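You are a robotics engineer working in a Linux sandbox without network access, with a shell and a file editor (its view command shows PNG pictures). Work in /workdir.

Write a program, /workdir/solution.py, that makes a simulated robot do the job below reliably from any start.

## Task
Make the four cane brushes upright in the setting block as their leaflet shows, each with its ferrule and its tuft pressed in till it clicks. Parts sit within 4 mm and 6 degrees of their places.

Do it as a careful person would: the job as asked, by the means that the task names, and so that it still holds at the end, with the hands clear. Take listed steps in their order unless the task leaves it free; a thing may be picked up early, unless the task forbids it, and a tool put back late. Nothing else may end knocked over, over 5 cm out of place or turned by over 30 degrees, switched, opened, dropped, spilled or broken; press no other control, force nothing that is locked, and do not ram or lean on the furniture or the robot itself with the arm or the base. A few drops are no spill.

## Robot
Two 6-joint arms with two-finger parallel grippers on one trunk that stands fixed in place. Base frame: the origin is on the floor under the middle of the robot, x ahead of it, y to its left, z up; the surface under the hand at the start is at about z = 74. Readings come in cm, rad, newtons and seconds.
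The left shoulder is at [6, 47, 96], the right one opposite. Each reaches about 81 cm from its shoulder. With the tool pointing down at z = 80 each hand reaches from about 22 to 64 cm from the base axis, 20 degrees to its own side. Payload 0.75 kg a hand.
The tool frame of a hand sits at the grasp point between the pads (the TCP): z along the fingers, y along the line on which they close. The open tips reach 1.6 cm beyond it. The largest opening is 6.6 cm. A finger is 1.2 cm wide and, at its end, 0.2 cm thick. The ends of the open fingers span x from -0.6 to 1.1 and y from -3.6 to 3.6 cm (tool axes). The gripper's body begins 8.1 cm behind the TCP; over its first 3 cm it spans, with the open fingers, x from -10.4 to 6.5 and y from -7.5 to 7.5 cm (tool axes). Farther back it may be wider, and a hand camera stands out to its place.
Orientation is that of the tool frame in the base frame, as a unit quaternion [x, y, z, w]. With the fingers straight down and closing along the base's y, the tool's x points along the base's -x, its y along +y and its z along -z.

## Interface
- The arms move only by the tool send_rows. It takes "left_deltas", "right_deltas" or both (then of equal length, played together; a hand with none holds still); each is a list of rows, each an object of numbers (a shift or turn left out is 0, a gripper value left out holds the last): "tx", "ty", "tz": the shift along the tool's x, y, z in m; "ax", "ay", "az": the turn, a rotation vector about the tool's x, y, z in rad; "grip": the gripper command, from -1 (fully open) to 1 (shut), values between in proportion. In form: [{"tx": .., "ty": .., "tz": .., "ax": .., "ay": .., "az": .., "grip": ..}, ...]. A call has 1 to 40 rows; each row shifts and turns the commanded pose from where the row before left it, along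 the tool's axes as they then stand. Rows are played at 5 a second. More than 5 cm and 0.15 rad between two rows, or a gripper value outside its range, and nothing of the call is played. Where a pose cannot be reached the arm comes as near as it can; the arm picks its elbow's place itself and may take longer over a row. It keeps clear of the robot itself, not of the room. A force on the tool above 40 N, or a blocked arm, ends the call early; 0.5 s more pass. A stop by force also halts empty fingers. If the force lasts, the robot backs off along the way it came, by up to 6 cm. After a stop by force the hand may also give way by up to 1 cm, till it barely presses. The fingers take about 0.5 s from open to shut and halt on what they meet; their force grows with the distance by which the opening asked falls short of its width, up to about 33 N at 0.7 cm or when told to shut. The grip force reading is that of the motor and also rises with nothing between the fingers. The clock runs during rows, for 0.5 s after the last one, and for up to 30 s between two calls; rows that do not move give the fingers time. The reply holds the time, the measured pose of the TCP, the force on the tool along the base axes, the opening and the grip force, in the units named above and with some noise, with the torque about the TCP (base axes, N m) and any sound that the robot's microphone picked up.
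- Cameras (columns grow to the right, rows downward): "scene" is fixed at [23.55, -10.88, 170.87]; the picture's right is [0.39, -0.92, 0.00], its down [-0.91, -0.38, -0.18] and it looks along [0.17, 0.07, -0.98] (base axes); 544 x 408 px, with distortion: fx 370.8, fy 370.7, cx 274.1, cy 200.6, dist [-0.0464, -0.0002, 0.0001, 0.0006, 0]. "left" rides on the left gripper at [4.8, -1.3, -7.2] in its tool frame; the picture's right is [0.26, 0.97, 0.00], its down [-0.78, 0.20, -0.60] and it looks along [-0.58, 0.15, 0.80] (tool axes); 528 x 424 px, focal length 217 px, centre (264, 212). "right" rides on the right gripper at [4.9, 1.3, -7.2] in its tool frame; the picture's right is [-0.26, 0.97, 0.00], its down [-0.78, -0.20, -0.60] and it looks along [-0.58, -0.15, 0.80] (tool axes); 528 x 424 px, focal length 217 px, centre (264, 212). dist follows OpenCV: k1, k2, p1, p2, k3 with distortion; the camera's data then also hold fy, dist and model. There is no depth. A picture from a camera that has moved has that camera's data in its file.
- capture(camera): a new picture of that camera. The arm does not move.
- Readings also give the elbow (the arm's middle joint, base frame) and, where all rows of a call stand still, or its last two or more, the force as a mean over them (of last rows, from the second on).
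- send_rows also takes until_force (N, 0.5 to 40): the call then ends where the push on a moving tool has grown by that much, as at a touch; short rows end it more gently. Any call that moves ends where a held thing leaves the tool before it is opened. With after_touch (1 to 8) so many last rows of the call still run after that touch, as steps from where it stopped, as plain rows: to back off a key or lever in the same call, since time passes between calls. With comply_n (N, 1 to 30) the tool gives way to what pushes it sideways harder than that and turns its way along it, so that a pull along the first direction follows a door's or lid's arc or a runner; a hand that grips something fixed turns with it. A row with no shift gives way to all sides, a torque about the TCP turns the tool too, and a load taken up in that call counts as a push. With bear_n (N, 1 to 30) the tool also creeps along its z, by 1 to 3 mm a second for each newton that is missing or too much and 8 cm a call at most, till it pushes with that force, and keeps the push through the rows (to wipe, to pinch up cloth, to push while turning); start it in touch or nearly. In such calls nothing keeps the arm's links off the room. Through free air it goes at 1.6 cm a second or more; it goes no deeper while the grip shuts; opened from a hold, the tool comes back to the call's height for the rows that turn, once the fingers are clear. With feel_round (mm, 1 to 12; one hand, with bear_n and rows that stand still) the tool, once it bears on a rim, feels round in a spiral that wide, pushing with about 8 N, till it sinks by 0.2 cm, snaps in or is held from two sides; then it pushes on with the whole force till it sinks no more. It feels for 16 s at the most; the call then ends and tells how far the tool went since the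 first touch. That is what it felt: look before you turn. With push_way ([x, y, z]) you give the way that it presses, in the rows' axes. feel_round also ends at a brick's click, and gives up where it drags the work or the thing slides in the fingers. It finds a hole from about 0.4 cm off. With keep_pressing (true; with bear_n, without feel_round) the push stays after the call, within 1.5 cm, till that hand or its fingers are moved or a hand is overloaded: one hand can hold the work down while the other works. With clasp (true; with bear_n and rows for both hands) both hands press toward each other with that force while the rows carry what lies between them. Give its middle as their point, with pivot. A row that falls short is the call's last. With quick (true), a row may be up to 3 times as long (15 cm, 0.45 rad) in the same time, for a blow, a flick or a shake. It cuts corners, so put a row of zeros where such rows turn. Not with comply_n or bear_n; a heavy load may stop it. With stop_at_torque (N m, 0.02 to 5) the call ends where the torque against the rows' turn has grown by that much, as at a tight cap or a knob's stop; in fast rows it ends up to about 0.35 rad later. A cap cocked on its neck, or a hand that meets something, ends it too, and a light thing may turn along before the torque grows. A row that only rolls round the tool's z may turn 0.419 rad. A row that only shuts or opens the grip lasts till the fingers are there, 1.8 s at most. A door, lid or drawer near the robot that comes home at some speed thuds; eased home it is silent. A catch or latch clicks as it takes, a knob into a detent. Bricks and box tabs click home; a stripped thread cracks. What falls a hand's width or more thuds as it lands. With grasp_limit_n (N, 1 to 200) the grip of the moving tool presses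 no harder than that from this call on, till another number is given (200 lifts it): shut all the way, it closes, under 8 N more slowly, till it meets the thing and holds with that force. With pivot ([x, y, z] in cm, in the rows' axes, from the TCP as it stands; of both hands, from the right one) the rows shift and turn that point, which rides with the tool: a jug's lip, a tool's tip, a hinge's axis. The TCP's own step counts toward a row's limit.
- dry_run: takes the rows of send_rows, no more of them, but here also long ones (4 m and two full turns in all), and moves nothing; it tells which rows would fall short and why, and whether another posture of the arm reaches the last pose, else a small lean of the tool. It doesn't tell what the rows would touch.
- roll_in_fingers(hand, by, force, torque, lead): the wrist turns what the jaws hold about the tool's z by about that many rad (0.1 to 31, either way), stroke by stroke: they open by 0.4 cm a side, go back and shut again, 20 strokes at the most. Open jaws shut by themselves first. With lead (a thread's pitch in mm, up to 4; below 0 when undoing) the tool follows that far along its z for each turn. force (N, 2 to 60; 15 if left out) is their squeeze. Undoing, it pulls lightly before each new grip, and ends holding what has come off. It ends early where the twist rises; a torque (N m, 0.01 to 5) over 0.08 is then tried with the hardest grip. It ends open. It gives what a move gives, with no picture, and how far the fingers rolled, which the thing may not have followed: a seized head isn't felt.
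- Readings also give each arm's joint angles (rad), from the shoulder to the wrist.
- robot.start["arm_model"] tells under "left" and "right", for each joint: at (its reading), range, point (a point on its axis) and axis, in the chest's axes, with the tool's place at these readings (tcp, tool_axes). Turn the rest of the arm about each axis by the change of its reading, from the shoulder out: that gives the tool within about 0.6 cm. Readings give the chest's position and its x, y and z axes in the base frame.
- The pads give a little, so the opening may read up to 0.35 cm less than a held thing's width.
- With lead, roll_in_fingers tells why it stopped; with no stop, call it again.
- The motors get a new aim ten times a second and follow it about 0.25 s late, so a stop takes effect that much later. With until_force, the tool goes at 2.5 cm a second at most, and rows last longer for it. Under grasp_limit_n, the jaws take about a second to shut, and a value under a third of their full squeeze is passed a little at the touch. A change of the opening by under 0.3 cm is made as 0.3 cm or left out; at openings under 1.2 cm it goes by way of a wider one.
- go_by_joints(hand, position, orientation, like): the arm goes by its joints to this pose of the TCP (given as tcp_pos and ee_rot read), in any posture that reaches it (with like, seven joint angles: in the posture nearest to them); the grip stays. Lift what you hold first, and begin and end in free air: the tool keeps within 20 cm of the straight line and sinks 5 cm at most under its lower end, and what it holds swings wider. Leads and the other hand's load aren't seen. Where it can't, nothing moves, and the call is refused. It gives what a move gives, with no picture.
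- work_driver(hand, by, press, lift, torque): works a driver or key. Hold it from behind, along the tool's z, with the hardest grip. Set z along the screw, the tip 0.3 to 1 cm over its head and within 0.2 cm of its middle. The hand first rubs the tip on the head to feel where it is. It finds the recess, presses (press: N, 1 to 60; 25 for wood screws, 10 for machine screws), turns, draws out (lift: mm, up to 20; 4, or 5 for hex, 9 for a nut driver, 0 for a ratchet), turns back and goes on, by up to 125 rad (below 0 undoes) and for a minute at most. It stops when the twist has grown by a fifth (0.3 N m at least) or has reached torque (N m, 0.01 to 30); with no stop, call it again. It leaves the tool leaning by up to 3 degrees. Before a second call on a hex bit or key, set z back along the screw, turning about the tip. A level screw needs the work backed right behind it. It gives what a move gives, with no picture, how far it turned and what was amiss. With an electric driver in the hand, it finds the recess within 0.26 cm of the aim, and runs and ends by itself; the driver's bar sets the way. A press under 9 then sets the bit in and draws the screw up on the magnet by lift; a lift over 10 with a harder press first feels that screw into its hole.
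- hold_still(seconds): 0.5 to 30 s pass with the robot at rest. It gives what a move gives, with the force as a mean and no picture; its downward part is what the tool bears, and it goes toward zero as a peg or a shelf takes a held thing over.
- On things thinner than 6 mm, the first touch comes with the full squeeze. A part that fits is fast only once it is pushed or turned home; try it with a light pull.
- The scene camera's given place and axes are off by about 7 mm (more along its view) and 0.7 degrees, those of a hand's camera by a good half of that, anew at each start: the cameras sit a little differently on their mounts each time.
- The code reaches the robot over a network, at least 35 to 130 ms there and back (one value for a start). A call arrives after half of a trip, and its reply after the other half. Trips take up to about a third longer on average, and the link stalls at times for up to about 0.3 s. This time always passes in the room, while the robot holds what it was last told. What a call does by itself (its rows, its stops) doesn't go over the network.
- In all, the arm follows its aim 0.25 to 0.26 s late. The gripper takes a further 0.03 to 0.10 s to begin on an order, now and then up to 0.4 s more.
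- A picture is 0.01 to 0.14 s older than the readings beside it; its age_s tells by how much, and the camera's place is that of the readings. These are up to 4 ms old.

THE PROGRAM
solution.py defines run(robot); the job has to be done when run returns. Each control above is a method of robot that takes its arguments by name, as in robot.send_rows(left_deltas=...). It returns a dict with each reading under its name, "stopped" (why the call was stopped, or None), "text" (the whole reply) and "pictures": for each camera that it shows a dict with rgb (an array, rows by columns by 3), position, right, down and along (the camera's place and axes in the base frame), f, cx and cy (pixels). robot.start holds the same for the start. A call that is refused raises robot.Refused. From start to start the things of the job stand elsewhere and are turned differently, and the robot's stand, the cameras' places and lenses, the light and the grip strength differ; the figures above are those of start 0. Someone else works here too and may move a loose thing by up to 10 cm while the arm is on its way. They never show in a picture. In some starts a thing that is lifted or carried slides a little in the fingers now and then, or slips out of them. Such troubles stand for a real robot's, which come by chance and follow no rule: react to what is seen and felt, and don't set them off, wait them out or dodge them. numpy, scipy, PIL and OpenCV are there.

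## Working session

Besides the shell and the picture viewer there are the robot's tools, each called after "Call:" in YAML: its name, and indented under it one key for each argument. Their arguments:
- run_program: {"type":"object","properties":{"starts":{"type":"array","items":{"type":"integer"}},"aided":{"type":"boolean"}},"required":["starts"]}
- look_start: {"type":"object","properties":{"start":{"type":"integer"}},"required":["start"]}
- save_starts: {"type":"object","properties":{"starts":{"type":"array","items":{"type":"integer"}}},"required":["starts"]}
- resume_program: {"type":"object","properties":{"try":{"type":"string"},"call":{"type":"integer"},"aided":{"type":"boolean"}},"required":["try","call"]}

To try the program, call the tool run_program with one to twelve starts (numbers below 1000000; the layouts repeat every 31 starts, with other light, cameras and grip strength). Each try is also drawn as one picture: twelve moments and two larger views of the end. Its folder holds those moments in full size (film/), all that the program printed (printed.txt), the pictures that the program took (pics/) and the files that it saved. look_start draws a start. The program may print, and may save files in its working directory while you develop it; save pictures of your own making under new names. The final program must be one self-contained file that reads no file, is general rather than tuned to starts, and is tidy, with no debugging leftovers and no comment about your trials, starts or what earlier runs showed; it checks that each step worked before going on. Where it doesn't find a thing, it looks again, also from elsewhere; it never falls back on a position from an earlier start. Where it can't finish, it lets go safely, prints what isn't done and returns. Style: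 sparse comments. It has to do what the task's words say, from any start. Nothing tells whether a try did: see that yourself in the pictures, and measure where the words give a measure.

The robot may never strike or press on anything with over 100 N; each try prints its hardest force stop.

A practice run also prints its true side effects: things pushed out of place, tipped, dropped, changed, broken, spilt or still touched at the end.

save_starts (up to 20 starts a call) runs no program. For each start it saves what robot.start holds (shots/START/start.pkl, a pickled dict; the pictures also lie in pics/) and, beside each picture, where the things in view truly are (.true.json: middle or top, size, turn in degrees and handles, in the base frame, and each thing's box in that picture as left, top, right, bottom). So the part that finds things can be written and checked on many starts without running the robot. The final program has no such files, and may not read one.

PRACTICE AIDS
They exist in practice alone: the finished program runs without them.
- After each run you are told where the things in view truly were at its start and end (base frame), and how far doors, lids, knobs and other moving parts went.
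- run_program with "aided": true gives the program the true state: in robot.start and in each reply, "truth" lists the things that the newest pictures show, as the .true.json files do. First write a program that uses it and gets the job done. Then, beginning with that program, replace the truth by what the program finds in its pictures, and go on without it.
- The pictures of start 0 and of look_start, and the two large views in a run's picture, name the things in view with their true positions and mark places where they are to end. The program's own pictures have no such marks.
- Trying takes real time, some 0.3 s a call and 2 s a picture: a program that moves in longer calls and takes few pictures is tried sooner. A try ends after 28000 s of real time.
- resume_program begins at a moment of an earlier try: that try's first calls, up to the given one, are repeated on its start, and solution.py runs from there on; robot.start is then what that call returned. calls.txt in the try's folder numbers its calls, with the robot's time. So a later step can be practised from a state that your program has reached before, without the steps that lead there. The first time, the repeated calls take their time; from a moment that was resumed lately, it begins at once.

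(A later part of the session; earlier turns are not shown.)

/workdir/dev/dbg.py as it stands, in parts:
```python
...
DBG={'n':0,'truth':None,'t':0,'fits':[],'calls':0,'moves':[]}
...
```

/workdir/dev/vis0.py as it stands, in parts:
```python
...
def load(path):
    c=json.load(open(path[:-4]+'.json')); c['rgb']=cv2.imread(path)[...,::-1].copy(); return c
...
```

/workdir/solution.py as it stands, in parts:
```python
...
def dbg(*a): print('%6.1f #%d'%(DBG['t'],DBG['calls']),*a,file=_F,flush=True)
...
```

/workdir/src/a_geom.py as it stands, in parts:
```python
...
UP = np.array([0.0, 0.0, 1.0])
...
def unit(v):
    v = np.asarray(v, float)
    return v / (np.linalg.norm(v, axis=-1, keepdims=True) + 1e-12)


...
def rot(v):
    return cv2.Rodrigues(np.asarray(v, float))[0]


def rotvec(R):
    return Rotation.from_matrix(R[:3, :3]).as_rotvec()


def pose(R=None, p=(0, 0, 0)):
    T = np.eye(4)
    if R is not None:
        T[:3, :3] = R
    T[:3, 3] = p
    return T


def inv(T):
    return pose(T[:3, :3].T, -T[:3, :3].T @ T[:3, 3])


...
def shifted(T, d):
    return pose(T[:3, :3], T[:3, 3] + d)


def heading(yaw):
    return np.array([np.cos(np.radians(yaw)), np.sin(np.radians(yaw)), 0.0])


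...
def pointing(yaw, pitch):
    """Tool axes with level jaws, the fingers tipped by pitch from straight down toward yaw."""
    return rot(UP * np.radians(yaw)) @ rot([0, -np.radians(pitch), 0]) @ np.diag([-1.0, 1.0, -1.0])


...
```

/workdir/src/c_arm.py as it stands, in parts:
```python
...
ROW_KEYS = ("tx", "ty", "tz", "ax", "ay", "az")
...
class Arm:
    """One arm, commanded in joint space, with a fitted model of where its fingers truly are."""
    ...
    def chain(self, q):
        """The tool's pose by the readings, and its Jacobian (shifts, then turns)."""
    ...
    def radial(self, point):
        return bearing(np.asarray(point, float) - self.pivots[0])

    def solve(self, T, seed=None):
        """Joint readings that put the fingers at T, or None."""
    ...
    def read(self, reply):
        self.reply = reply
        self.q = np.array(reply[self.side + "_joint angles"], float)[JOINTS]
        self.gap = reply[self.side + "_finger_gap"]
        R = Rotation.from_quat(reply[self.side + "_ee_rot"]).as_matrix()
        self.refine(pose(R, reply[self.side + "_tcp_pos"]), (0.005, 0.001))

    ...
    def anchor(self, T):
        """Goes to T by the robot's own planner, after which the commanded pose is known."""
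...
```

```bash
cd /workdir && python3 - <<'E'
import pickle,numpy as np,glob
np.set_printoptions(precision=2,suppress=True,linewidth=200)
D=pickle.load(open('runs/008_start1/dbg.pkl','rb'))
for i,(n,k,r) in enumerate(D['log'],1):
    if 95<=i<=111 or 144<=i<=150:
        rows=k.get('right_deltas')
        s=np.array([[x.get(a,0) for a in ('tx','ty','tz','ax','ay','az')] for x in rows])
        print(i,len(rows),s.sum(0)*1000,r['right_tcp_pos'],r['right_ee_rot'],r['right_joint angles'],r['right_ft_force'],r['right_torque'])
L=pickle.load(open(glob.glob('runs/005*/log.pkl')[0],'rb'))
print(type(L),len(L)); print(str(L[12])[:700])
E
sed -n 1,43p runs/005*/solution.py
```

```text
95 2 [0. 0. 0. 0. 0. 0.] [60.7, 0.01, 88.49] [-0.297, 0.874, 0.154, 0.352] [0.703, 0.991, 0.0, 0.744, 0.044, 0.62, 0.023] [-0.7, -0.8, 3.3] [-0.03, -0.01, 0.05]
96 2 [0. 0. 0. 0. 0. 0.] [60.67, -0.0, 88.44] [-0.297, 0.874, 0.154, 0.352] [0.703, 0.991, 0.0, 0.744, 0.044, 0.62, 0.023] [0.7, 0.4, 2.9] [-0.04, 0.02, 0.06]
97 2 [ 1.7  -0.14  1.35  0.19  2.99  0.07] [60.69, -0.0, 88.22] [-0.297, 0.874, 0.154, 0.352] [0.703, 0.993, 0.0, 0.747, 0.044, 0.614, 0.023] [-0.1, 0.5, 4.1] [-0.12, 0.11, 0.04]
98 2 [ 1.7  -0.14  1.35  0.19  2.99  0.07] [60.56, -0.14, 87.45] [-0.297, 0.878, 0.151, 0.344] [0.703, 1.004, 0.0, 0.747, 0.044, 0.621, 0.023] [-13.8, -10.5, 1.0] [0.09, -0.11, 0.05]
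99 2 [ 1.7  -0.14  1.35  0.19  2.99  0.07] [60.58, -0.17, 87.35] [-0.297, 0.878, 0.151, 0.344] [0.702, 1.005, 0.0, 0.747, 0.044, 0.623, 0.023] [-10.8, -10.4, 1.2] [-0.07, 0.04, 0.07]
100 2 [ 1.2  -0.03 -0.    0.17  6.   -0.  ] [60.63, -0.09, 87.43] [-0.296, 0.877, 0.151, 0.347] [0.702, 1.005, 0.0, 0.747, 0.044, 0.614, 0.023] [4.3, 3.6, 3.7] [-0.15, 0.12, 0.04]
101 2 [ 1.2  -0.03 -0.    0.17  6.   -0.  ] [60.53, -0.25, 87.24] [-0.297, 0.879, 0.149, 0.342] [0.702, 1.005, 0.0, 0.747, 0.04, 0.627, 0.026] [-6.7, -5.0, 1.8] [0.0, -0.17, 0.06]
102 2 [ 1.2  -0.03 -0.    0.17  6.   -0.  ] [60.53, -0.26, 87.22] [-0.297, 0.879, 0.149, 0.342] [0.702, 1.005, 0.0, 0.747, 0.04, 0.627, 0.026] [3.5, 2.1, 2.0] [-0.14, -0.03, 0.09]
103 2 [-1.2   0.03 -0.   -0.17 -6.    0.  ] [60.47, -0.28, 87.03] [-0.297, 0.88, 0.149, 0.34] [0.702, 1.005, 0.0, 0.752, 0.042, 0.627, 0.026] [7.8, 6.9, 1.5] [-0.19, 0.1, 0.06]
104 2 [-1.2   0.03 -0.   -0.17 -6.    0.  ] [60.41, -0.36, 86.95] [-0.297, 0.881, 0.148, 0.337] [0.702, 1.005, 0.0, 0.75, 0.042, 0.632, 0.026] [-17.4, -12.3, 0.0] [0.06, -0.17, 0.01]
105 2 [-1.2   0.03 -0.   -0.17 -6.    0.  ] [60.53, -0.26, 87.06] [-0.296, 0.879, 0.15, 0.342] [0.702, 1.005, 0.0, 0.75, 0.044, 0.623, 0.026] [-6.9, -3.9, 1.1] [-0.11, -0.1, 0.08]
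106 2 [-1.2   0.03 -0.   -0.17 -6.    0.  ] [60.63, -0.31, 87.11] [-0.295, 0.879, 0.148, 0.344] [0.702, 1.005, 0.0, 0.75, 0.037, 0.62, 0.031] [-12.3, -9.5, 0.3] [-0.02, -0.01, 0.09]
107 2 [ 0.02  0.91 -0.   -4.55  0.11 -1.42] [60.64, -0.07, 87.27] [-0.294, 0.877, 0.155, 0.346] [0.702, 1.005, 0.0, 0.75, 0.052, 0.609, 0.023] [-6.8, -4.9, 0.6] [0.1, -0.1, -0.08]
108 2 [ 0.02  0.91 -0.   -4.55  0.08 -1.42] [60.64, -0.08, 87.26] [-0.294, 0.877, 0.155, 0.346] [0.702, 1.005, 0.0, 0.75, 0.052, 0.609, 0.021] [-6.1, -5.5, 0.6] [0.1, -0.1, -0.1]
109 2 [-0.02 -0.91 -0.    4.55 -0.08  1.42] [60.65, -0.08, 87.25] [-0.294, 0.877, 0.155, 0.346] [0.702, 1.005, 0.0, 0.75, 0.052, 0.609, 0.021] [-7.1, -3.3, 1.1] [0.08, -0.07, -0.05]
110 2 [-0.02 -0.91 -0.    4.55 -0.11  1.42] [60.61, -0.13, 87.19] [-0.295, 0.878, 0.154, 0.345] [0.702, 1.007, 0.0, 0.75, 0.054, 0.613, 0.019] [-14.7, -11.7, 1.5] [0.09, -0.13, -0.09]
111 2 [-0.03 -0.91 -0.    4.55 -0.15  1.42] [60.77, -0.21, 87.25] [-0.296, 0.877, 0.15, 0.348] [0.7, 1.007, 0.0, 0.75, 0.038, 0.607, 0.026] [2.8, 3.1, 1.7] [-0.05, 0.0, 0.08]
144 2 [-1.2   0.02 -0.   -0.09 -6.    0.  ] [60.33, 0.21, 87.39] [-0.291, 0.86, 0.172, 0.383] [0.707, 0.953, 0.0, 0.895, 0.072, 0.428, 0.003] [-7.3, -5.6, 2.6] [-0.11, 0.16, -0.04]
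145 2 [ 0.01  0.64 -0.   -3.22  0.04 -0.68] [60.33, 0.21, 87.38] [-0.291, 0.86, 0.172, 0.383] [0.707, 0.953, 0.0, 0.895, 0.072, 0.428, 0.003] [-5.8, -4.5, 1.5] [-0.06, 0.19, -0.03]
146 2 [ 0.    0.64 -0.   -3.22  0.01 -0.68] [60.34, 0.21, 87.38] [-0.291, 0.86, 0.172, 0.383] [0.707, 0.953, 0.0, 0.895, 0.072, 0.428, 0.003] [-4.5, -4.2, 1.6] [-0.05, 0.2, -0.01]
147 2 [-0.   -0.64 -0.    3.22 -0.01  0.68] [60.34, 0.21, 87.37] [-0.291, 0.86, 0.172, 0.383] [0.707, 0.953, 0.0, 0.895, 0.072, 0.428, 0.003] [-3.9, -3.8, 2.6] [-0.05, 0.17, 0.0]
148 2 [-0.01 -0.64 -0.    3.22 -0.04  0.68] [60.36, 0.23, 87.39] [-0.29, 0.859, 0.172, 0.384] [0.707, 0.953, 0.0, 0.895, 0.073, 0.426, 0.002] [-11.8, -8.5, 1.5] [0.08, -0.05, -0.06]
149 2 [-0.01 -0.64 -0.    3.22 -0.06  0.68] [60.56, 0.09, 87.49] [-0.29, 0.858, 0.167, 0.389] [0.707, 0.953, 0.0, 0.895, 0.045, 0.419, 0.023] [2.0, 1.2, 2.0] [-0.16, 0.15, 0.02]
150 3 [-3.78  0.28 -0.97 -0.55 -7.98 -0.16] [60.51, 0.07, 87.44] [-0.289, 0.86, 0.167, 0.387] [0.707, 0.953, 0.0, 0.894, 0.049, 0.428, 0.023] [-14.1, -10.7, 1.4] [0.14, -0.09, -0.07]
<class 'list'> 11
import numpy as np, cv2, pickle, time
from scipy.spatial.transform import Rotation as Rot

def unit(v):
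    v=np.asarray(v,float); return v/np.linalg.norm(v)
def frame(z,y):
    z=unit(z); y=unit(np.asarray(y,float)-z*np.dot(y,z)); return np.column_stack([np.cross(y,z),y,z])
LOG=[]
class Arm:
    def __init__(s,robot,side):
        s.robot=robot; s.side=side; s.read(robot.start); s.cp=s.p.copy(); s.cR=s.R.copy(); s.grip=-1
    def read(s,r):
        s.r=r
        s.p=np.array(r[s.side+'_tcp_pos']); s.R=Rot.from_quat(r[s.side+'_ee_rot']).as_matrix()
        s.f=np.array(r[s.side+'_ft_force']); s.gap=r[s.side+'_finger_gap']; s.q=r[s.side+'_joint angles']
    def rows(s,p,R,step=3.0,turn=0.12,grip=None,p0=None,R0=None):
        p0=s.cp if p0 is None else p0; R0=s.cR if R0 is None else R0
        rv=Rot.from_matrix(R0.T@R).as_rotvec(); d=np.asarray(p)-p0
        n=int(max(1,np.ceil(np.linalg.norm(d)/step),np.ceil(np.linalg.norm(rv)/turn)))
        out=[]
        for i in range(n):
            Ri=R0@Rot.from_rotvec(rv*i/n).as_matrix(); t=Ri.T@d/n/100
            row=dict(zip(['tx','ty','tz','ax','ay','az'],map(float,list(t)+list(rv/n))))
            if grip is not None: row['grip']=grip
            out.append(row)
        return out
    def send(s,rows,**k):
        r=s.robot.send_rows(**{s.side+'_deltas':rows},**k); s.read(r); return r
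    def go(s,p,R=None,step=3.0,turn=0.12,grip=None,**k):
        R=s.cR if R is None else R
        rows=s.rows(p,R,step,turn,grip)
        for i in range(0,len(rows),40): r=s.send(rows[i:i+40],**k)
        s.cp=np.array(p,float); s.cR=R
        print(s.side,'cmd',np.round(p,2),'err',np.round(s.p-s.cp,2),np.round(np.degrees(Rot.from_matrix(s.R@R.T).as_rotvec()),1),'f',s.f,'q',s.q,r['stopped'],r['time_s'],list(r.get('pictures',{})))
        return r
    def shot(s,cam=None):
        r=s.robot.capture(camera=cam or s.side); LOG.append(r); return r
def save():
    pickle.dump(LOG,open('log.pkl','wb'))
def down(yaw=0,pitch=0):
    # yaw about base z; pitch>0 tips the fingers forward
    R=np.array([[-1,0,0],[0,1,0],[0,0,-1.]])
    return Rot.from_euler('z',yaw,degrees=True).as_matrix()@Rot.from_euler('y',-pitch,degrees=True).as_matrix()@RTraceback (most recent call last):
  File "<stdin>", line 10, in <module>
IndexError: list index out of range
```

```bash
cd /workdir && cat > dev/quant.py <<'E'
import pickle,numpy as np,glob
exec(open('src/a_geom.py').read()+open('src/b_vision.py').read()+open('src/c_arm.py').read())
np.set_printoptions(precision=2,suppress=True,linewidth=200)
D=pickle.load(open('runs/008_start1/dbg.pkl','rb'))
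class Rb: start=D['start']
A=Arm(Rb,'right')
def ik(T,q):
    q=q.copy()
    for _ in range(8):
        at,J=A.chain(q); q+=np.linalg.solve(J,np.r_[T[:3,3]-at[:3,3],rotvec(T@inv(at))])
    return q
M=[m for m in D['moves'] if m['side']=='right' and 95<=m['n']<=130]
F=np.array([D['log'][m['n']-1][2]['right_ft_force']+D['log'][m['n']-1][2]['right_torque'] for m in M])
def test(name,fr,fp):
    X=[]
    for m in M:
        T=A.chain(m['c'])[0]; T2=pose(fr(Rotation.from_matrix(T[:3,:3])).as_matrix(),fp(T[:3,3]))
        X.append(ik(T2,m['c'])-m['q'])
    X=np.array(X)*1000; Z=np.c_[X,np.ones(len(X))]; k=np.linalg.lstsq(Z,F,rcond=None)[0]
    print(name,'res',(F-Z@k).std(0),'lag sd',X.std(0)); return X,k
I=lambda x:x
for pn,fp in (('p exact',I),('p 1mm',lambda p:p.round(1))):
    test('none '+pn,I,fp)
    X,k=test('quat2 '+pn,lambda r:Rotation.from_quat(r.as_quat().round(2)),fp)
    test('rv2 '+pn,lambda r:Rotation.from_rotvec(r.as_rotvec().round(2)),fp)
    test('mat2 '+pn,lambda r:Rotation.from_matrix(r.as_matrix().round(2)),fp)
    for s in ('xyz','XYZ','ZYZ'): test('eul '+s+pn,lambda r:Rotation.from_euler(s,r.as_euler(s,degrees=True).round(),degrees=True),fp)
E
python3 dev/quant.py
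```

```text
none p exact res [4.01 3.4  0.63 0.08 0.09 0.03] lag sd [1.43 8.33 2.71 4.27 5.56 4.61]
quat2 p exact res [4.03 3.38 0.63 0.09 0.09 0.05] lag sd [ 2.29  8.85 12.05 13.21 14.77 11.46]
rv2 p exact res [3.97 3.35 0.68 0.09 0.1  0.04] lag sd [1.64 9.04 5.48 7.25 8.29 7.76]
mat2 p exact res [4.09 3.49 0.65 0.09 0.1  0.05] lag sd [1.16 8.52 5.13 5.72 8.37 7.01]
eul xyzp exact res [4.13 3.51 0.65 0.08 0.1  0.04] lag sd [ 2.97  9.32  8.71 13.63 11.16 16.3 ]
eul XYZp exact res [3.87 3.39 0.65 0.09 0.1  0.05] lag sd [ 2.28  9.08  8.59 11.28  9.71 12.28]
eul ZYZp exact res [3.95 3.46 0.65 0.08 0.1  0.03] lag sd [ 0.91  9.81  9.44  7.63 12.69  9.11]
none p 1mm res [4.35 3.67 0.63 0.08 0.09 0.04] lag sd [1.6  8.72 4.56 4.27 6.15 4.59]
quat2 p 1mm res [5.03 4.26 0.61 0.09 0.09 0.05] lag sd [ 2.37  8.73 10.76 13.19 14.24 11.4 ]
rv2 p 1mm res [4.52 3.82 0.65 0.09 0.1  0.04] lag sd [1.8  9.49 7.02 7.27 8.79 7.73]
mat2 p 1mm res [4.89 4.18 0.64 0.09 0.1  0.05] lag sd [1.34 8.98 6.98 5.65 9.14 6.87]
eul xyzp 1mm res [5.22 4.42 0.63 0.08 0.1  0.04] lag sd [ 3.07  9.45  8.22 13.64 10.92 16.35]
eul XYZp 1mm res [5.27 4.52 0.63 0.09 0.1  0.05] lag sd [ 2.37  9.46  9.66 11.2  10.39 12.14]
eul ZYZp 1mm res [5.25 4.46 0.61 0.08 0.1  0.03] lag sd [ 0.99 10.14 10.04  7.49 12.87  8.88]
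```

```bash
cd /workdir && cat > dev/exp2.py <<'E'
def run(robot):
    R=Arm(robot,'right'); p=[45,-20,95]
    R.anchor(pose(pointing(R.radial(p),30),p))
    def step(row,n,tag,**k):
        q0=R.q.copy(); out=[]
        for i in range(n):
            r=robot.send_rows(right_deltas=[row],**k); R.read(r); out.append(np.r_[(R.q-q0)*1000,r['right_ft_force'],np.array(r['right_torque'])*100])
        dbg(tag,row); dbg('\n',np.array(out).T.round().astype(int))
    step({'az':.002},24,'az')
    step({'ay':.002},24,'ay')
    step({'tx':.0003},24,'tx')
    step({'ty':.0003},24,'ty')
    step({'ax':.002},24,'ax')
    step({'ay':.002,'tx':.0004},24,'wrist')
E
cat src/a_geom.py src/b_vision.py src/c_arm.py dev/exp1.py dev/exp2.py dev/dbg.py > solution.py
```

```text
(no output)
```

Call:
run_program:
  starts: [1]
  aided: true

```text
start 1: the program ran to its end; ended at 113 s after 145 calls; force stops 0; side effects: none; picture: runs/009_start1/film.png
truly, at the start (base frame, cm): red-bound cane middle [54.2, 15.3, 75.5], turned 168.0 degrees; copper ferrule middle [53.2, -8.9, 74.9], turned -62.0 degrees; blue-bound cane middle [45.3, 17.4, 75.5], turned 168.0 degrees; copper ferrule middle [44.2, -1.6, 74.9], turned -86.0 degrees; black-bound cane middle [58.7, 14.3, 75.5], turned 168.0 degrees; copper ferrule middle [43.7, -6.0, 74.9], turned -92.0 degrees; white-bound cane middle [49.7, 16.4, 75.5], turned 168.0 degrees; copper ferrule middle [53.5, -18.0, 74.9], turned -64.0 degrees; flax tuft middle [47.5, -28.2, 79.0], turned -80.0 degrees; iris leaf tuft middle [37.2, -30.1, 79.0], turned -80.0 degrees; pine needle tuft middle [52.6, -27.3, 79.0], turned -80.0 degrees; coconut fibre tuft middle [42.4, -29.1, 79.0], turned -80.0 degrees; tuft holder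 middle [44.9, -28.7, 75.1], turned -80.0 degrees; black thumb nut middle [45.2, -46.1, 74.8], turned -90.0 degrees; cane rest middle [51.8, 15.9, 74.6], turned -103.0 degrees; black thumb nut middle [50.8, -46.1, 74.8], turned -90.0 degrees
truly, at the end (base frame, cm): red-bound cane middle [54.2, 15.3, 75.5], turned 168.0 degrees; copper ferrule middle [53.2, -8.9, 74.9], turned -62.0 degrees; blue-bound cane middle [45.3, 17.4, 75.5], turned 168.0 degrees; copper ferrule middle [44.2, -1.6, 74.9], turned -86.0 degrees; black-bound cane middle [58.7, 14.3, 75.5], turned 168.0 degrees; copper ferrule middle [43.7, -6.0, 74.9], turned -92.0 degrees; white-bound cane middle [49.7, 16.4, 75.5], turned 168.0 degrees; copper ferrule middle [53.5, -18.0, 74.9], turned -64.0 degrees; flax tuft middle [47.5, -28.2, 79.0], turned -80.0 degrees; pine needle tuft middle [52.6, -27.3, 79.0], turned -80.0 degrees; coconut fibre tuft middle [42.4, -29.1, 79.0], turned -80.0 degrees; tuft holder middle [44.9, -28.7, 75.1], turned -80.0 degrees; black thumb nut middle [50.8, -46.1, 74.8], turned -90.0 degrees; black thumb nut middle [45.2, -51.5, 74.8], turned -90.0 degrees; black thumb nut middle [50.8, -51.5, 74.8], turned -90.0 degrees; cane brush leaflet middle [81.2, -12.7, 87.3], turned -99.0 degrees
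```

```bash
cd /workdir && cat runs/009_start1/dbg.txt
```

```text
  20.6 #25 az {'az': 0.002}
  20.6 #25 
 [[  0   0  -2  -2  -2  -2  -2  -2  -3  -4  -4  -4  -4  -4  -5  -5  -5  -5  -5  -5  -6  -6  -6  -6]
 [ -1  -1  -1  -1  -1  -1  -1  -1  -2  -2  -2  -3  -3  -3  -4  -3  -3  -4  -4  -4  -4  -4  -5  -5]
 [  2   2   2   2   3   2   3   3   4   4   4   5   5   5   5   5   5   6   6   6   6   6   6   6]
 [ -2  -2   5   5   5   5   5  10  10  12  12  12  16  16   1  10  10  14  14  15  14  14  11  11]
 [ -3  -2  -1  -1  -1  -1  -1  -2  -2  -2  -2  -3  -1  -1  -2  -2  -2  -2  -1  -1  -2  -2   1   1]
 [  1   1   1   1   0   0   0  -1   0  -1  -1  -1   0   0  20  14  14  15  14  14  14  14  29  29]
 [  8   8   7   7   6   8   7   8   8   4   6   6   2   3   4   6   6   6   3   3   3   3   2   3]
 [  7   6   6   6   4   5   4   7   7   6   5   4   4   4   5   5   4   6   4   4   3   4   1   2]
 [ -1  -1  -2  -1  -2  -1  -2  -1   0  -2  -2  -1  -2  -2  -2  -2  -2   0  -2  -3  -3  -3  -2  -2]
 [ -1   1   3  -2   3  -6   5 -15  -8   5   5   7   2  -2   0  13   8 -11   1   4   1   3   8  10]
 [ 18  21  -3  -5  -5  13  -6   7  14 -11  -3  -5  -9 -15  -4  -5  -8   2 -12  -9 -16 -10  -7  -8]
 [-12 -11  -7  -4   0  -2  -2   2   1  -4   2   3   0  -2  -5  -6  -9   6   6   5   4   2   9  13]]
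  39.1 #49 ay {'ay': 0.002}
  39.1 #49 
 [[  0   0   0   0   0   0  -1  -1  -1  -1   0  -1  -1  -1  -1  -1  -1  -2  -1  -1  -2  -2  -2  -2]
 [  0   0  -1  -1   0   0   0   0   0  -1  -1  -1  -1   0   0   0   0   0   0   0   2   1   2   4]
 [  0   0   1   0   0  -1  -1  -1  -1  -2  -4 -10 -11 -12 -13 -19 -19 -20 -20 -21 -24 -25 -25 -32]
 [  0   0   0   0   0   0  -1  -1  -2  -2  -6  -1  -1   0   0   3   3   3   3   3   6   6   6  -2]
 [  0   0  -1   0   4   4   8   8  11  15  22  30  30  30  30  42  44  44  44  45  53  54  54  67]
 [  0   0   0   0   0   0   0   0   0   1   7   4   4   4   4   1   1   1  -1  -1  -3  -3  -3  -3]
 [  4   3   4   0   2   0  -3  -2  -4  -5  -6  -7  -5  -8  -5  -8  -6  -7  -5  -4 -10  -8  -7  -8]
 [  2   3   3   1   0   1  -2  -2  -2  -4  -3  -4  -3  -6  -3  -6  -4  -4  -1  -2  -5  -4  -4  -6]
 [  0   0  -3  -2  -2  -2  -2  -3  -3  -3  -3  -3  -2  -4  -1  -2  -2  -2   0   1  -2  -1  -2  -1]
 [ -3  -7   4  -4  11  10  14  13  13   9   6  13  12  10   6   7   8   5  -8  -8   6   5   4   8]
 [  7   8  -7  -2  -5  -5  -5  -6  -7  -6  -6  -6  -3  -4   9 -11 -12  -8   7  11 -13  -8 -12  -9]
 [  6   6   6   3  -9  -8  -4  -4  -5  -5  -6  -6  -5 -12  -9  -8  -4  -6 -10  -6  -3  -7 -10   3]]
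  57.6 #73 tx {'tx': 0.0003}
  57.6 #73 
 [[  0   0   0   0   0   0   0   0   0   0   0   0   0   0   0   0   0   0   0   0   0   0   0   0]
 [  1   0   1   1   1   1   1   1   1   2   2   2   1   1   1   1   2   1   1   1   1   1   1   0]
 [ -1  -1  -1  -2  -2  -2  -3  -3  -3  -3  -2  -2   2   2   3   5   7   7   8   8  12  14  14  16]
 [  0   0   0   0   0  -1   0   0   0  -1  -1  -1  -1  -1  -1  -1  -1  -1  -1  -1  -2  -2  -2  -2]
 [  0   0   0   0   0   1  -1  -1  -1  -3  -3  -2  -5  -5  -5  -9 -10 -10 -11 -11 -12 -12 -12 -14]
 [  0   0   0   0   0   1   0   0   0   1   1   1   1   1   1   1   1   1   3   3   3   3   3   3]
 [ -8  -8  -8  -4  -6  -4  -1   0   1   4   4   3   6   5   5   6   8   7   5   4   6   7   7   7]
 [ -6  -5  -4  -3  -4  -4  -1  -2   0   1   2   2   4   2   3   3   3   4   2   2   4   4   3   5]
 [ -2  -2  -1   1   0  -1   2   2   2   2   2   2   0   1   1   1   2   2   2   1   0   1   0   0]
 [ 10   6  -4  -5  -4   0  -8  -8  -9  -8  -9 -11  -7  -7  -9 -10  -9  -2  -9  -8  -8  -9  -9 -12]
 [-10  -7   1   8   5   0  12  15   9  12  14  10  12  11  13   9   7   9  14  13  12  14  12  14]
 [  8   8  -2   4   8   7   2   3   7   6   3  10   2   8   4   4   6   6   7   6   7   4   5   2]]
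  76.2 #97 ty {'ty': 0.0003}
  76.2 #97 
 [[  0   0   0   0   0   1   1   1   1   1   1   2   3   3   3   3   6   7   7   7   8   8   9   9]
 [  0   0  -1  -1  -1  -1  -1  -1  -1  -1  -1  -2  -2  -2  -2  -2  -2  -2  -3  -3  -3  -3  -3  -3]
 [  0   1   1   1   2   1   3   4   4   4   4   5   5   5   5   6   6   6   6   6   6   6   6   6]
 [  0   0   0   0  -2   2   1   1   1   3   3   2   2   2   2   1  -1  -2  -2  -2  -2  -2  -4  -4]
 [  0   0   0   0   0  -5  -7  -7  -7  -7  -7  -7  -7  -7  -2  -3  -3  -3  -3  -3  -4  -5  -5  -6]
 [  0   0   0   0   4   4   4   4   4   4   4   4   7   7   8   8  14  14  14  16  16  16  18  18]
 [  7   6   6   6   5   6   7   5   6   6   6   5   5   5   1   3   3   3   4   4   5   4   5   5]
 [  4   4   3   3   1   5   4   3   4   3   2   4   2   1  -1  -1   1   1   0   1   1   1   2   2]
 [  1   1   1   0   1   0   1   0  -1   0   0  -1  -1  -1  -3  -3   0   0  -1  -1   0   0   1   0]
 [-13  -9  -4  -8  -7 -11 -16  -3  -2  -4  -1   5   8   6   7   6  -6  -7  -8  -5  -6  -9  -8  -8]
 [ 10   9   9   9   8   7  11   0   2   0   4  -8  -8  -7  -7  -9  14  15  12  11  12  14  11   6]
 [  3   4   5   8   5   1   2   7   4   1   4  10   7   4   7   5   7   6   7   9   7   7   7   7]]
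  94.7 #121 ax {'ax': 0.002}
  94.7 #121 
 [[  4   5   9   9   9   9   9   9  12  13  14  14  15  19  19  19  19  25  25  25  25  26  26  27]
 [ -1  -1  -1   0  -1  -1  -1  -1  -1  -1  -1  -1  -1  -2  -2  -2  -2  -2  -2  -2  -2  -1  -2  -2]
 [  1   1   1   1   1   1   1   2   2   2   2   1   1   1   1   1   1   1   0   0   0  -1   0  -1]
 [-10 -12 -21 -23 -23 -29 -29 -29 -40 -41 -49 -50 -50 -59 -59 -59 -59 -82 -82 -82 -82 -82 -90 -91]
 [ -1  -1  -1  -1  -1   0   0   0  -1  -1   1   1   1   3   3   3   3  11  11  11  11  11  11  12]
 [ 11  14  25  26  26  33  33  33  44  45  54  54  54  68  68  68  68  87  87  87  87  87  96  97]
 [  6   7   6   4   3   3   3   2   2   2   0   0  -2   2   1   2   2  -3   2  -3  -3  -3  -3  -3]
 [  2   2   3   2   2   2   2   0   0  -1  -3  -2  -3   0   0   2   0  -4   1  -4  -3  -3  -4  -4]
 [  0   1   0   0  -2  -2   0   0   0   0  -2  -2  -1  -2   0   0  -1  -3  -2  -1  -2  -1  -2  -1]
 [ -6  -7  -8  -8   7   7  -2  -3   0  -1   8   5   8   5  -7  -8  -7   5  -5   0   3 -11   9   6]
 [ 12   9  15   5 -14  -9   7   4   7   1 -11  -8  -7  -6   8  10   9  -8   7  -2   0   6  -8  -6]
 [  8   6   6   4   1   8  12   8   6   7  13   8  10   6   4  -1   0  10   7   9   6   4  11   9]]
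 113.4 #145 wrist {'ay': 0.002, 'tx': 0.0004}
 113.4 #145 
 [[  0   1   1   1   1   1   1   1   1   4   5   5   6   6   6   6   6   6   6   7   6   6   6   6]
 [  0   0   0   0   0   0   0   0   1   1   1   0   0   0   1   0   0   0   0   0   0   0   0   0]
 [  0  -1  -1  -1  -1  -1   0   0   2   2   2   3   3   3   2   3   3   3   3   3   3   2   2   2]
 [  0  -1   0   0  -1  -1  -1  -1   2 -13 -13 -13 -14  -2   0   0   0   2   2   1   1   1   1   2]
 [  0   0  -2  -2   1   1   1   1   0   9   9  10  10  26  23  22  19  25  25  26  31  32  32  37]
 [  0   2   2   2   2   2   4   5   2  13  14  14  16   6   7   7   7   6   6   6   6   6   6   6]
 [ -3  -1   1   3  -1   1   5   5   5   2   2   2   4  -2  -1   2   1   1   2   6   1   1   0   0]
 [ -4  -2  -1   1  -2  -1   2   2   5  -1  -1  -1   1  -2   0   2   0   2   1   5   2   2   1  -1]
 [ -2   0   0   2   0   1   1   0   2   0  -1  -1   0  -1   0   1  -1   0   1   1  -1  -1  -1  -1]
 [  8  -1  -9 -10   8  -2  -5  -5  -7   6   8   7   1  -4 -11 -12   2  -4   0  -9   5   6   1   6]
 [ -8   5  12  10  -4   1   6   6   9  -8  -9  -5   0   4   7  12  -8   1   3  10 -14 -11 -11  -8]
 [  9   6   4   4  10   5   6   9  -8   5  10   8   8  -3  -2   1  -1  -2   0  -1   4   2   8   7]]
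```

```bash
cd /workdir && cat > dev/quant.py <<'E'
import pickle,numpy as np,glob,itertools,warnings
warnings.filterwarnings('ignore')
exec(open('src/a_geom.py').read()+open('src/b_vision.py').read()+open('src/c_arm.py').read())
np.set_printoptions(precision=2,suppress=True,linewidth=250)
D=pickle.load(open('runs/009_start1/dbg.pkl','rb'))
class Rb: start=D['start']
A=Arm(Rb,'right')
def ik(T,q):
    q=q.copy()
    for _ in range(4):
        at,J=A.chain(q); q+=np.linalg.solve(J,np.r_[T[:3,3]-at[:3,3],rotvec(T@inv(at))])
    return q
k=D['log'][0][1]; T=pose(Rotation.from_quat(k['orientation']).as_matrix(),k['position']); Ts=[];Q=[];Rm=[]
for n,k,r in D['log'][1:]:
    x=k['right_deltas'][0]; v=np.array([x.get(a,0) for a in ROW_KEYS]); T=T@pose(rot(v[3:]),v[:3]*100); Ts.append(T); A.read(r); Q.append(A.q.copy()); Rm.append(A.chain(A.q)[0])
Q=np.array(Q)
def test(name,fr,fp):
    C=np.array([ik(pose(fr(Rotation.from_matrix(T[:3,:3])).as_matrix(),fp(T[:3,3])),q) for T,q in zip(Ts,Q)])
    res=[]
    for j in (3,4,5):
        best=1e9
        for w in (1,2,3,4,5,7):
            y=C[0,j];Y=[]
            for c in C[:,j]: y=np.clip(y,c-w/1000,c+w/1000);Y.append(y)
            best=min(best,np.std(np.array(Y)-Q[:,j])*1000)
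        res.append(best)
    return name,np.array(res)
I=lambda x:x
def gs(r,a,b,d):
    M=r.as_matrix().round(d); u=unit(M[:,a]); v=unit(M[:,b]-u*(u@M[:,b])); N=np.zeros((3,3)); N[:,a]=u;N[:,b]=v; c=3-a-b; N[:,c]=np.cross(N[:,(c+1)%3],N[:,(c+2)%3]); return Rotation.from_matrix(N)
if __name__=='__main__':
  out=[]
  for pn,fp in (('p 1mm',lambda p:p.round(1)),('p exact',I)):
    out.append(test('none '+pn,I,fp))
    for d in (2,3): out.append(test('quat%d '%d+pn,lambda r:Rotation.from_quat(r.as_quat().round(d)),fp))
    out.append(test('rv2 '+pn,lambda r:Rotation.from_rotvec(r.as_rotvec().round(2)),fp))
    out.append(test('mat2 '+pn,lambda r:Rotation.from_matrix(r.as_matrix().round(2)),fp))
    for a,b in itertools.permutations(range(3),2): out.append(test('gs %d%d '%(a,b)+pn,lambda r:gs(r,a,b,2),fp))
    for s in ('xyz','XYZ','ZYZ','zxy','yxz'):
        out.append(test('eul '+s+pn,lambda r:Rotation.from_euler(s,r.as_euler(s,degrees=True).round(),degrees=True),fp))
        out.append(test('eulr '+s+pn,lambda r:Rotation.from_euler(s,r.as_euler(s).round(2)),fp))
  for o in sorted(out,key=lambda o:o[1].sum())[:12]: print(*o)
  E=np.array([rotvec(inv(T)@M) for T,M in zip(Ts,Rm)])*1000
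  for i in range(0,144,24): print(E[i:i+24].T.round().astype(int))
E
python3 dev/quant.py
```

```text
quat3 p exact [4.17 4.39 4.04]
none p exact [3.94 4.41 4.28]
none p 1mm [4.06 4.49 4.29]
quat3 p 1mm [4.35 4.46 4.09]
rv2 p exact [4.28 4.92 5.05]
rv2 p 1mm [4.29 5.07 5.03]
eulr xyzp exact [5.54 4.46 5.44]
mat2 p exact [5.   4.59 6.04]
mat2 p 1mm [4.97 4.63 6.04]
eulr ZYZp exact [4.13 4.7  6.89]
eulr ZYZp 1mm [4.13 4.73 6.9 ]
eulr xyzp 1mm [5.87 4.5  5.62]
[[  0   0  -3  -3  -3  -2  -2  -5  -5  -5  -5  -5  -7  -7   2  -3  -3  -5  -5  -5  -5  -5  -3  -3]
 [ 32  32  33  33  33  33  33  32  33  33  33  32  34  34  33  33  33  33  34  34  33  33  35  35]
 [ -4  -6   0  -2  -5  -6  -8  -7  -8  -7  -9 -11 -10 -12  -5  -6  -8  -6  -8  -9 -11 -13  -4  -6]]
[[-3 -2 -2 -2 -2 -2 -1 -1 -1  0  2 -1 -1 -1 -1 -3 -3 -3 -3 -3 -4 -4 -4  1]
 [32 30 28 26 28 26 28 25 27 27 29 29 27 24 22 26 25 23 21 19 23 21 19 26]
 [-6 -6 -6 -5 -6 -6 -6 -6 -7 -6 -3 -2 -2 -1 -1 -1 -1 -1 -3 -3 -2 -2 -2 -9]]
[[ 1  1  1  1  1  2  1  1  1  2  2  1  2  2  2  1  2  2  2  2  2  2  3  2]
 [26 26 25 25 25 25 23 23 24 22 22 23 25 25 25 24 25 25 24 25 26 28 29 28]
 [-9 -9 -9 -9 -9 -9 -9 -9 -9 -9 -9 -9 -9 -8 -9 -9 -9 -9 -7 -7 -8 -7 -7 -7]]
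[[ 2  2  2  2  4  1  1  1  1  0  0  0  0  0  0  1  1  1  0  1  1  1  1  1]
 [28 29 29 29 29 24 23 23 24 24 24 24 24 24 29 29 29 29 28 28 28 26 26 26]
 [-7 -7 -7 -7 -5 -3 -3 -3 -3 -2 -2 -3 -1 -1 -1 -2  0 -1 -1  0  0  0  0 -1]]
[[ 3  2  4  3  1  3  1 -1  2  0  3  1 -1  2  0 -2 -4  6  4  2  0 -2  0 -1]
 [25 25 24 24 25 25 25 25 24 24 25 25 25 25 25 25 25 30 30 30 30 29 29 29]
 [-1 -1  0 -1 -1  1  1  1  1  0  2  1  1  3  3  3  3 -2 -2 -2 -2 -2  1  0]]
[[-1 -1 -2 -2 -1 -1 -1 -1 -2  7  7  7  7  2  0  0  0 -1 -1  0  1  1  1  1]
 [27 24 21 18 19 17 15 14 14 19 18 16 14 29 24 21 17 20 18 17 20 19 17 20]
 [ 0  0  1  1  1  1  2  2  2  0 -1 -1  0 -1  1  2  1  1  1  0  1  1  1  2]]
```

```bash
cd /workdir && cat > dev/exp2.py <<'E'
def run(robot):
    R=Arm(robot,'right'); p=np.array([60.7,.5,88])
    G=pose(pointing(R.radial(p),47),p)
    R.anchor(shifted(G,UP*5)); R.anchor(G)
    def gj(q):
        T=R.chain(q)[0]
        R.read(robot.go_by_joints(hand='right',position=T[:3,3].tolist(),like=np.insert(q,2,0).tolist(),orientation=Rotation.from_matrix(T[:3,:3]).as_quat().tolist())); R.command=q
    def step(dq,n,tag):
        q0=R.q.copy(); out=[]; t=DBG['t']
        for i in range(n):
            gj(R.command+np.array(dq)/1000); out.append(np.r_[(R.q-q0)*1000,(R.command-R.q)*1000])
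        dbg(tag,(DBG['t']-t)/n); dbg('\n',np.array(out).T.round().astype(int))
    step([0,2,0,0,0,0],8,'sh')
    step([0,0,0,0,3,0],8,'wp')
    step([0,0,-4,0,0,0],12,'el')
    step([1.5,0,0,0,0,0],10,'wa')
    def line(d,n,tag):
        q0=R.q.copy(); p0=R.T[:3,3]; out=[]
        e=heading(R.radial(p)); f=np.cross(UP,e); M=np.array([e,f,UP])
        for i in range(n):
            C=R.chain(R.command)[0]; v=C[:3,:3].T@(np.array(d)@M)/100
            R.read(robot.send_rows(right_deltas=[dict(tx=v[0],ty=v[1],tz=v[2]),{}])); R.command=R.solve(shifted(C,np.array(d)@M),R.command)
            out.append(np.r_[(R.q-q0)*1000,(R.command-R.q)*1000,M@(R.T[:3,3]-p0)*100])
        dbg(tag,d); dbg('\n',np.array(out).T.round().astype(int))
    line([-.04,.04,-.3],14,'cone')
    line([0,0,-.15],10,'down')
    line([0,0,.4],14,'up')
    line([0,0,-.4],14,'down')
E
cat src/a_geom.py src/b_vision.py src/c_arm.py dev/exp1.py dev/exp2.py dev/dbg.py > solution.py
```

```text
(no output)
```

Call:
run_program:
  starts: [1]
  aided: true

```text
start 1: the program ran to its end; ended at 83 s after 92 calls; force stops 0; side effects: none; picture: runs/010_start1/film.png
truly, at the start (base frame, cm): red-bound cane middle [54.2, 15.3, 75.5], turned 168.0 degrees; copper ferrule middle [53.2, -8.9, 74.9], turned -62.0 degrees; blue-bound cane middle [45.3, 17.4, 75.5], turned 168.0 degrees; copper ferrule middle [44.2, -1.6, 74.9], turned -86.0 degrees; black-bound cane middle [58.7, 14.3, 75.5], turned 168.0 degrees; copper ferrule middle [43.7, -6.0, 74.9], turned -92.0 degrees; white-bound cane middle [49.7, 16.4, 75.5], turned 168.0 degrees; copper ferrule middle [53.5, -18.0, 74.9], turned -64.0 degrees; flax tuft middle [47.5, -28.2, 79.0], turned -80.0 degrees; iris leaf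 tuft middle [37.2, -30.1, 79.0], turned -80.0 degrees; pine needle tuft middle [52.6, -27.3, 79.0], turned -80.0 degrees; coconut fibre tuft middle [42.4, -29.1, 79.0], turned -80.0 degrees; tuft holder middle [44.9, -28.7, 75.1], turned -80.0 degrees; black thumb nut middle [45.2, -46.1, 74.8], turned -90.0 degrees; cane rest middle [51.8, 15.9, 74.6], turned -103.0 degrees; black thumb nut middle [50.8, -46.1, 74.8], turned -90.0 degrees
truly, at the end (base frame, cm): red-bound cane middle [54.2, 15.3, 75.5], turned 168.0 degrees; copper ferrule middle [53.2, -8.9, 74.9], turned -62.0 degrees; blue-bound cane middle [45.3, 17.4, 75.5], turned 168.0 degrees; copper ferrule middle [44.2, -1.6, 74.9], turned -86.0 degrees; black-bound cane middle [58.7, 14.3, 75.5], turned 168.0 degrees; copper ferrule middle [43.7, -6.0, 74.9], turned -92.0 degrees; white-bound cane middle [49.7, 16.4, 75.5], turned 168.0 degrees; flax tuft middle [47.5, -28.2, 79.0], turned -80.0 degrees; pine needle tuft middle [52.6, -27.3, 79.0], turned -80.0 degrees; coconut fibre tuft middle [42.4, -29.1, 79.0], turned -80.0 degrees; cane rest middle [51.8, 15.9, 74.6], turned -103.0 degrees; cane brush leaflet middle [81.2, -12.7, 87.3], turned -99.0 degrees; tuft holder middle [44.9, -28.7, 75.1], turned -80.0 degrees
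```

```bash
cd /workdir && cat runs/010_start1/dbg.txt
```

```text
   8.9 #10 sh 0.775
   8.9 #10 
 [[  0  -1  -1  -1  -1  -1  -1  -1]
 [  0   1   2   3   3  13  14  16]
 [  8   8  11  13  17  17  16  15]
 [  0   0  -2  -2  -2  -1   1   1]
 [ -8 -10 -14 -18 -21  -7  -8 -10]
 [  0   0   0   0   0  -3  -5  -5]
 [ -6  -6  -5  -6  -5  -5  -5  -5]
 [-10 -10  -8  -7  -6 -13 -13 -12]
 [ -5  -5  -8 -10 -14 -14 -13 -12]
 [ -2  -2   0   0   0  -1  -3  -3]
 [ -7  -5  -1   3   6  -8  -7  -5]
 [ -4  -4  -4  -4  -4  -1   1   1]]
  15.1 #18 wp 0.7749999999999999
  15.1 #18 
 [[ -1  -1  -1  -1  -1  -1  -1  -1]
 [  0   1   1   1   2   2   2   2]
 [  1   0   0   0   0   0   0   1]
 [  0  -6  -6  -7  -4  -4  -1   0]
 [ -2   7   7   3   9   9  14  16]
 [ -1   4   4   4   3   3   0  -1]
 [ -5  -4  -4  -4  -4  -4  -4  -4]
 [-12 -13 -13 -13 -14 -14 -14 -14]
 [-13 -13 -13 -12 -12 -12 -13 -13]
 [ -3   3   3   4   1   1  -2  -3]
 [  0  -6  -3   4   2   5   2   4]
 [  2  -3  -3  -3  -2  -2   1   2]]
  24.3 #30 el 0.7666666666666667
  24.3 #30 
 [[  0   0   0   0  -1  -1   0  -1  -1  -1  -1  -1]
 [  1   2   2   3   3   2   3   3   3   3   3   3]
 [ -2  -8 -16 -17 -17 -18 -29 -33 -34 -40 -41 -40]
 [ -1  -1 -10   1   2   2   2  -1  -2  -1   0  -3]
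 [  7  14  16   6   6   9  14   4  11  16  14   7]
 [  0  -1   7   2   1   1   0   0   0   0   1   1]
 [ -4  -4  -4  -4  -4  -4  -4  -3  -3  -3  -3  -3]
 [-14 -15 -15 -16 -16 -16 -16 -16 -17 -17 -17 -17]
 [-16 -14 -10 -12 -16 -19 -13 -13 -16 -13 -17 -21]
 [ -2  -3   6  -4  -5  -5  -5  -2  -2  -2  -3   0]
 [ -4 -10 -12  -2  -2  -5 -10   0  -7 -12 -10  -3]
 [  2   2  -5   0   1   1   2   2   2   2   1   1]]
  32.1 #40 wa 0.78
  32.1 #40 
 [[  0   0   0   0   0   1   2   2   6   6]
 [  1   1   1   1   1   1   1   2   1   1]
 [ -2  -5  -5  -5 -11 -12 -12 -13 -12 -12]
 [ -3  -5  -9 -12   5   5   2   2  -2  -2]
 [  2   2   1   1   7   6   7   6   0   0]
 [  0   0   5   8   0   0   0   0   0   0]
 [ -1   0   2   3   4   6   6   7   5   7]
 [-17 -18 -18 -18 -17 -18 -18 -19 -18 -17]
 [-19 -17 -17 -16 -10 -10 -10  -8  -9 -10]
 [  3   5  10  12  -5  -5  -2  -2   2   2]
 [ -5  -5  -5  -5 -10 -10 -10 -10  -3  -3]
 [  1   1  -4  -7   1   1   1   1   1   1]]
  45.8 #54 cone [-0.04, 0.04, -0.3]
  45.8 #54 
 [[   1    3    3    4    7    7    7    7    8    8    8   10   10   10]
 [   0    0    1    0    0    0    1    1    1    0    3    3   12   12]
 [   1   12   21   27   48   60   60   74   82   84   95   98   98  100]
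 [  -2   -5   -5   -8  -12  -12  -12  -13  -14  -15  -15  -18  -19  -18]
 [  -7  -16  -27  -36  -52  -64  -66  -82  -90  -94 -106 -113 -113 -124]
 [   2    5    5    7   12   11   12   14   16   16   18   21   21   21]
 [   6    5    6    6    3    4    5    5    5    6    6    5    6    6]
 [ -17  -16  -16  -14  -13  -12  -11   -9   -7   -5   -5   -3   -9   -7]
 [  -2   -4   -5   -3  -16  -21  -14  -21  -22  -18  -23  -20  -14  -10]
 [   3    6    5    6    9    8    7    6    7    6    5    7    6    4]
 [  -5   -6   -4   -5    2    6   -1    6    6    2    6    5   -4   -1]
 [   0   -1    0   -1   -4   -2   -2   -2   -2   -1   -1   -3   -1    1]
 [   9   -1   -4   -3  -25  -35  -32  -40  -45  -46  -54  -53  -63  -53]
 [   8   17   18   20   36   37   37   38   41   44   46   55   54   57]
 [   5  -28  -60  -67 -135 -175 -175 -211 -231 -236 -279 -288 -348 -344]]
  55.5 #64 down [0, 0, -0.15]
  55.5 #64 
 [[   0    1    1    2    2    2    2    2    3    3]
 [   1    3    4    7    9   11   17   17   23   24]
 [   5    8    9    9   10   11   11   10    9    9]
 [   0   -3   -3   -3   -3   -3   -3   -3   -3   -4]
 [  -6   -9  -13  -15  -17  -19  -20  -25  -25  -31]
 [   0    4    4    4    4    4    4    4    4    4]
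 [   6    5    5    5    5    4    4    4    4    4]
 [  -6   -5   -4   -5   -5   -4   -7   -5   -9   -7]
 [ -15  -18  -17  -18  -18  -18  -18  -17  -16  -16]
 [   4    7    7    7    7    7    7    6    7    7]
 [   2    3    3    3    2    2   -1    1   -1    2]
 [   1   -3   -3   -3   -3   -3   -3   -3   -3   -2]
 [  -4  -10   -7  -10  -11  -12  -19  -12  -18  -12]
 [   2    6    7   10   11   12   13   15   16   17]
 [ -18  -42  -47  -69  -83  -96 -137 -129 -170 -168]]
  69.2 #78 up [0, 0, 0.4]
  69.2 #78 
 [[  0   0   0   0   1   1   1   1   1   1   1   1   1   1]
 [ -1   0   0   0  -1  -6  -8 -17 -20 -27 -35 -35 -45 -46]
 [  2   1   1   0   0   0  -2  -2  -6  -7  -7 -17 -18 -25]
 [  0   0   0   3   3   2   1   1   1   1   3   3   5   5]
 [  4  10  24  29  37  43  53  58  69  76  81  96 101 112]
 [  1   1   1   0   1   1   1   3   3   3   2   3   0   0]
 [  4   4   4   3   3   3   3   3   3   3   3   3   3   3]
 [-13 -21 -27 -33 -39 -40 -43 -40 -42 -41 -39 -43 -38 -42]
 [-19 -18 -19 -20 -21 -22 -22 -25 -24 -26 -30 -23 -26 -24]
 [  7   7   8   5   5   7   7   8   8   8   7   7   5   5]
 [  5   7  -1   2   2   3   2   5   2   4   7   1   5   3]
 [ -3  -4  -4  -4  -5  -5  -5  -7  -8  -8  -8  -9  -6  -6]
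 [ -9 -16 -36 -42 -51 -52 -57 -53 -56 -54 -52 -49 -43 -42]
 [  1   1   0   3   3   3   2   5   5   2   6   6   7   8]
 [ -8 -20 -37 -43 -48 -18  -6  50  71 115 161 191 255 278]]
  82.8 #92 down [0, 0, -0.4]
  82.8 #92 
 [[   0    0    1    0    1    1    1    1    1    1    1    1    1    1]
 [  -1   -1   -1   -2   -2   -1    2   12   15   22   29   40   46   51]
 [   0    0    0    2    7    7    8    7    9   12   12   11   11   11]
 [   0    0   -2    0    0    0   -2   -2   -2   -2   -4   -4   -3   -4]
 [  -6  -12  -19  -30  -41  -47  -54  -60  -69  -77  -83  -87  -96 -104]
 [   0    0    1   -1   -1   -1    0   -1   -1   -1    0   -1   -1   -1]
 [   2    3    2    2    2    2    2    2    2    2    1    2    2    1]
 [ -36  -32  -26  -21  -15  -11   -9  -12  -10  -10  -11  -16  -16  -14]
 [ -19  -15  -10   -9  -10   -7   -5   -2   -2   -3   -2    0    1    2]
 [   5    5    6    5    4    4    6    6    5    5    7    6    5    6]
 [  -1   -4   -6   -3   -1   -3   -5   -7   -6   -5   -7  -11  -10   -8]
 [  -6   -6   -6   -4   -4   -4   -4   -4   -3   -3   -3   -3   -2   -2]
 [   8   17   28   40   45   53   57   56   59   57   56   47   51   57]
 [   1    1    3    5    6    7    7    7    9   10   10    8   10   12]
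 [  12   22   35   45   42   46   27  -28  -52  -98 -140 -213 -243 -265]]
```

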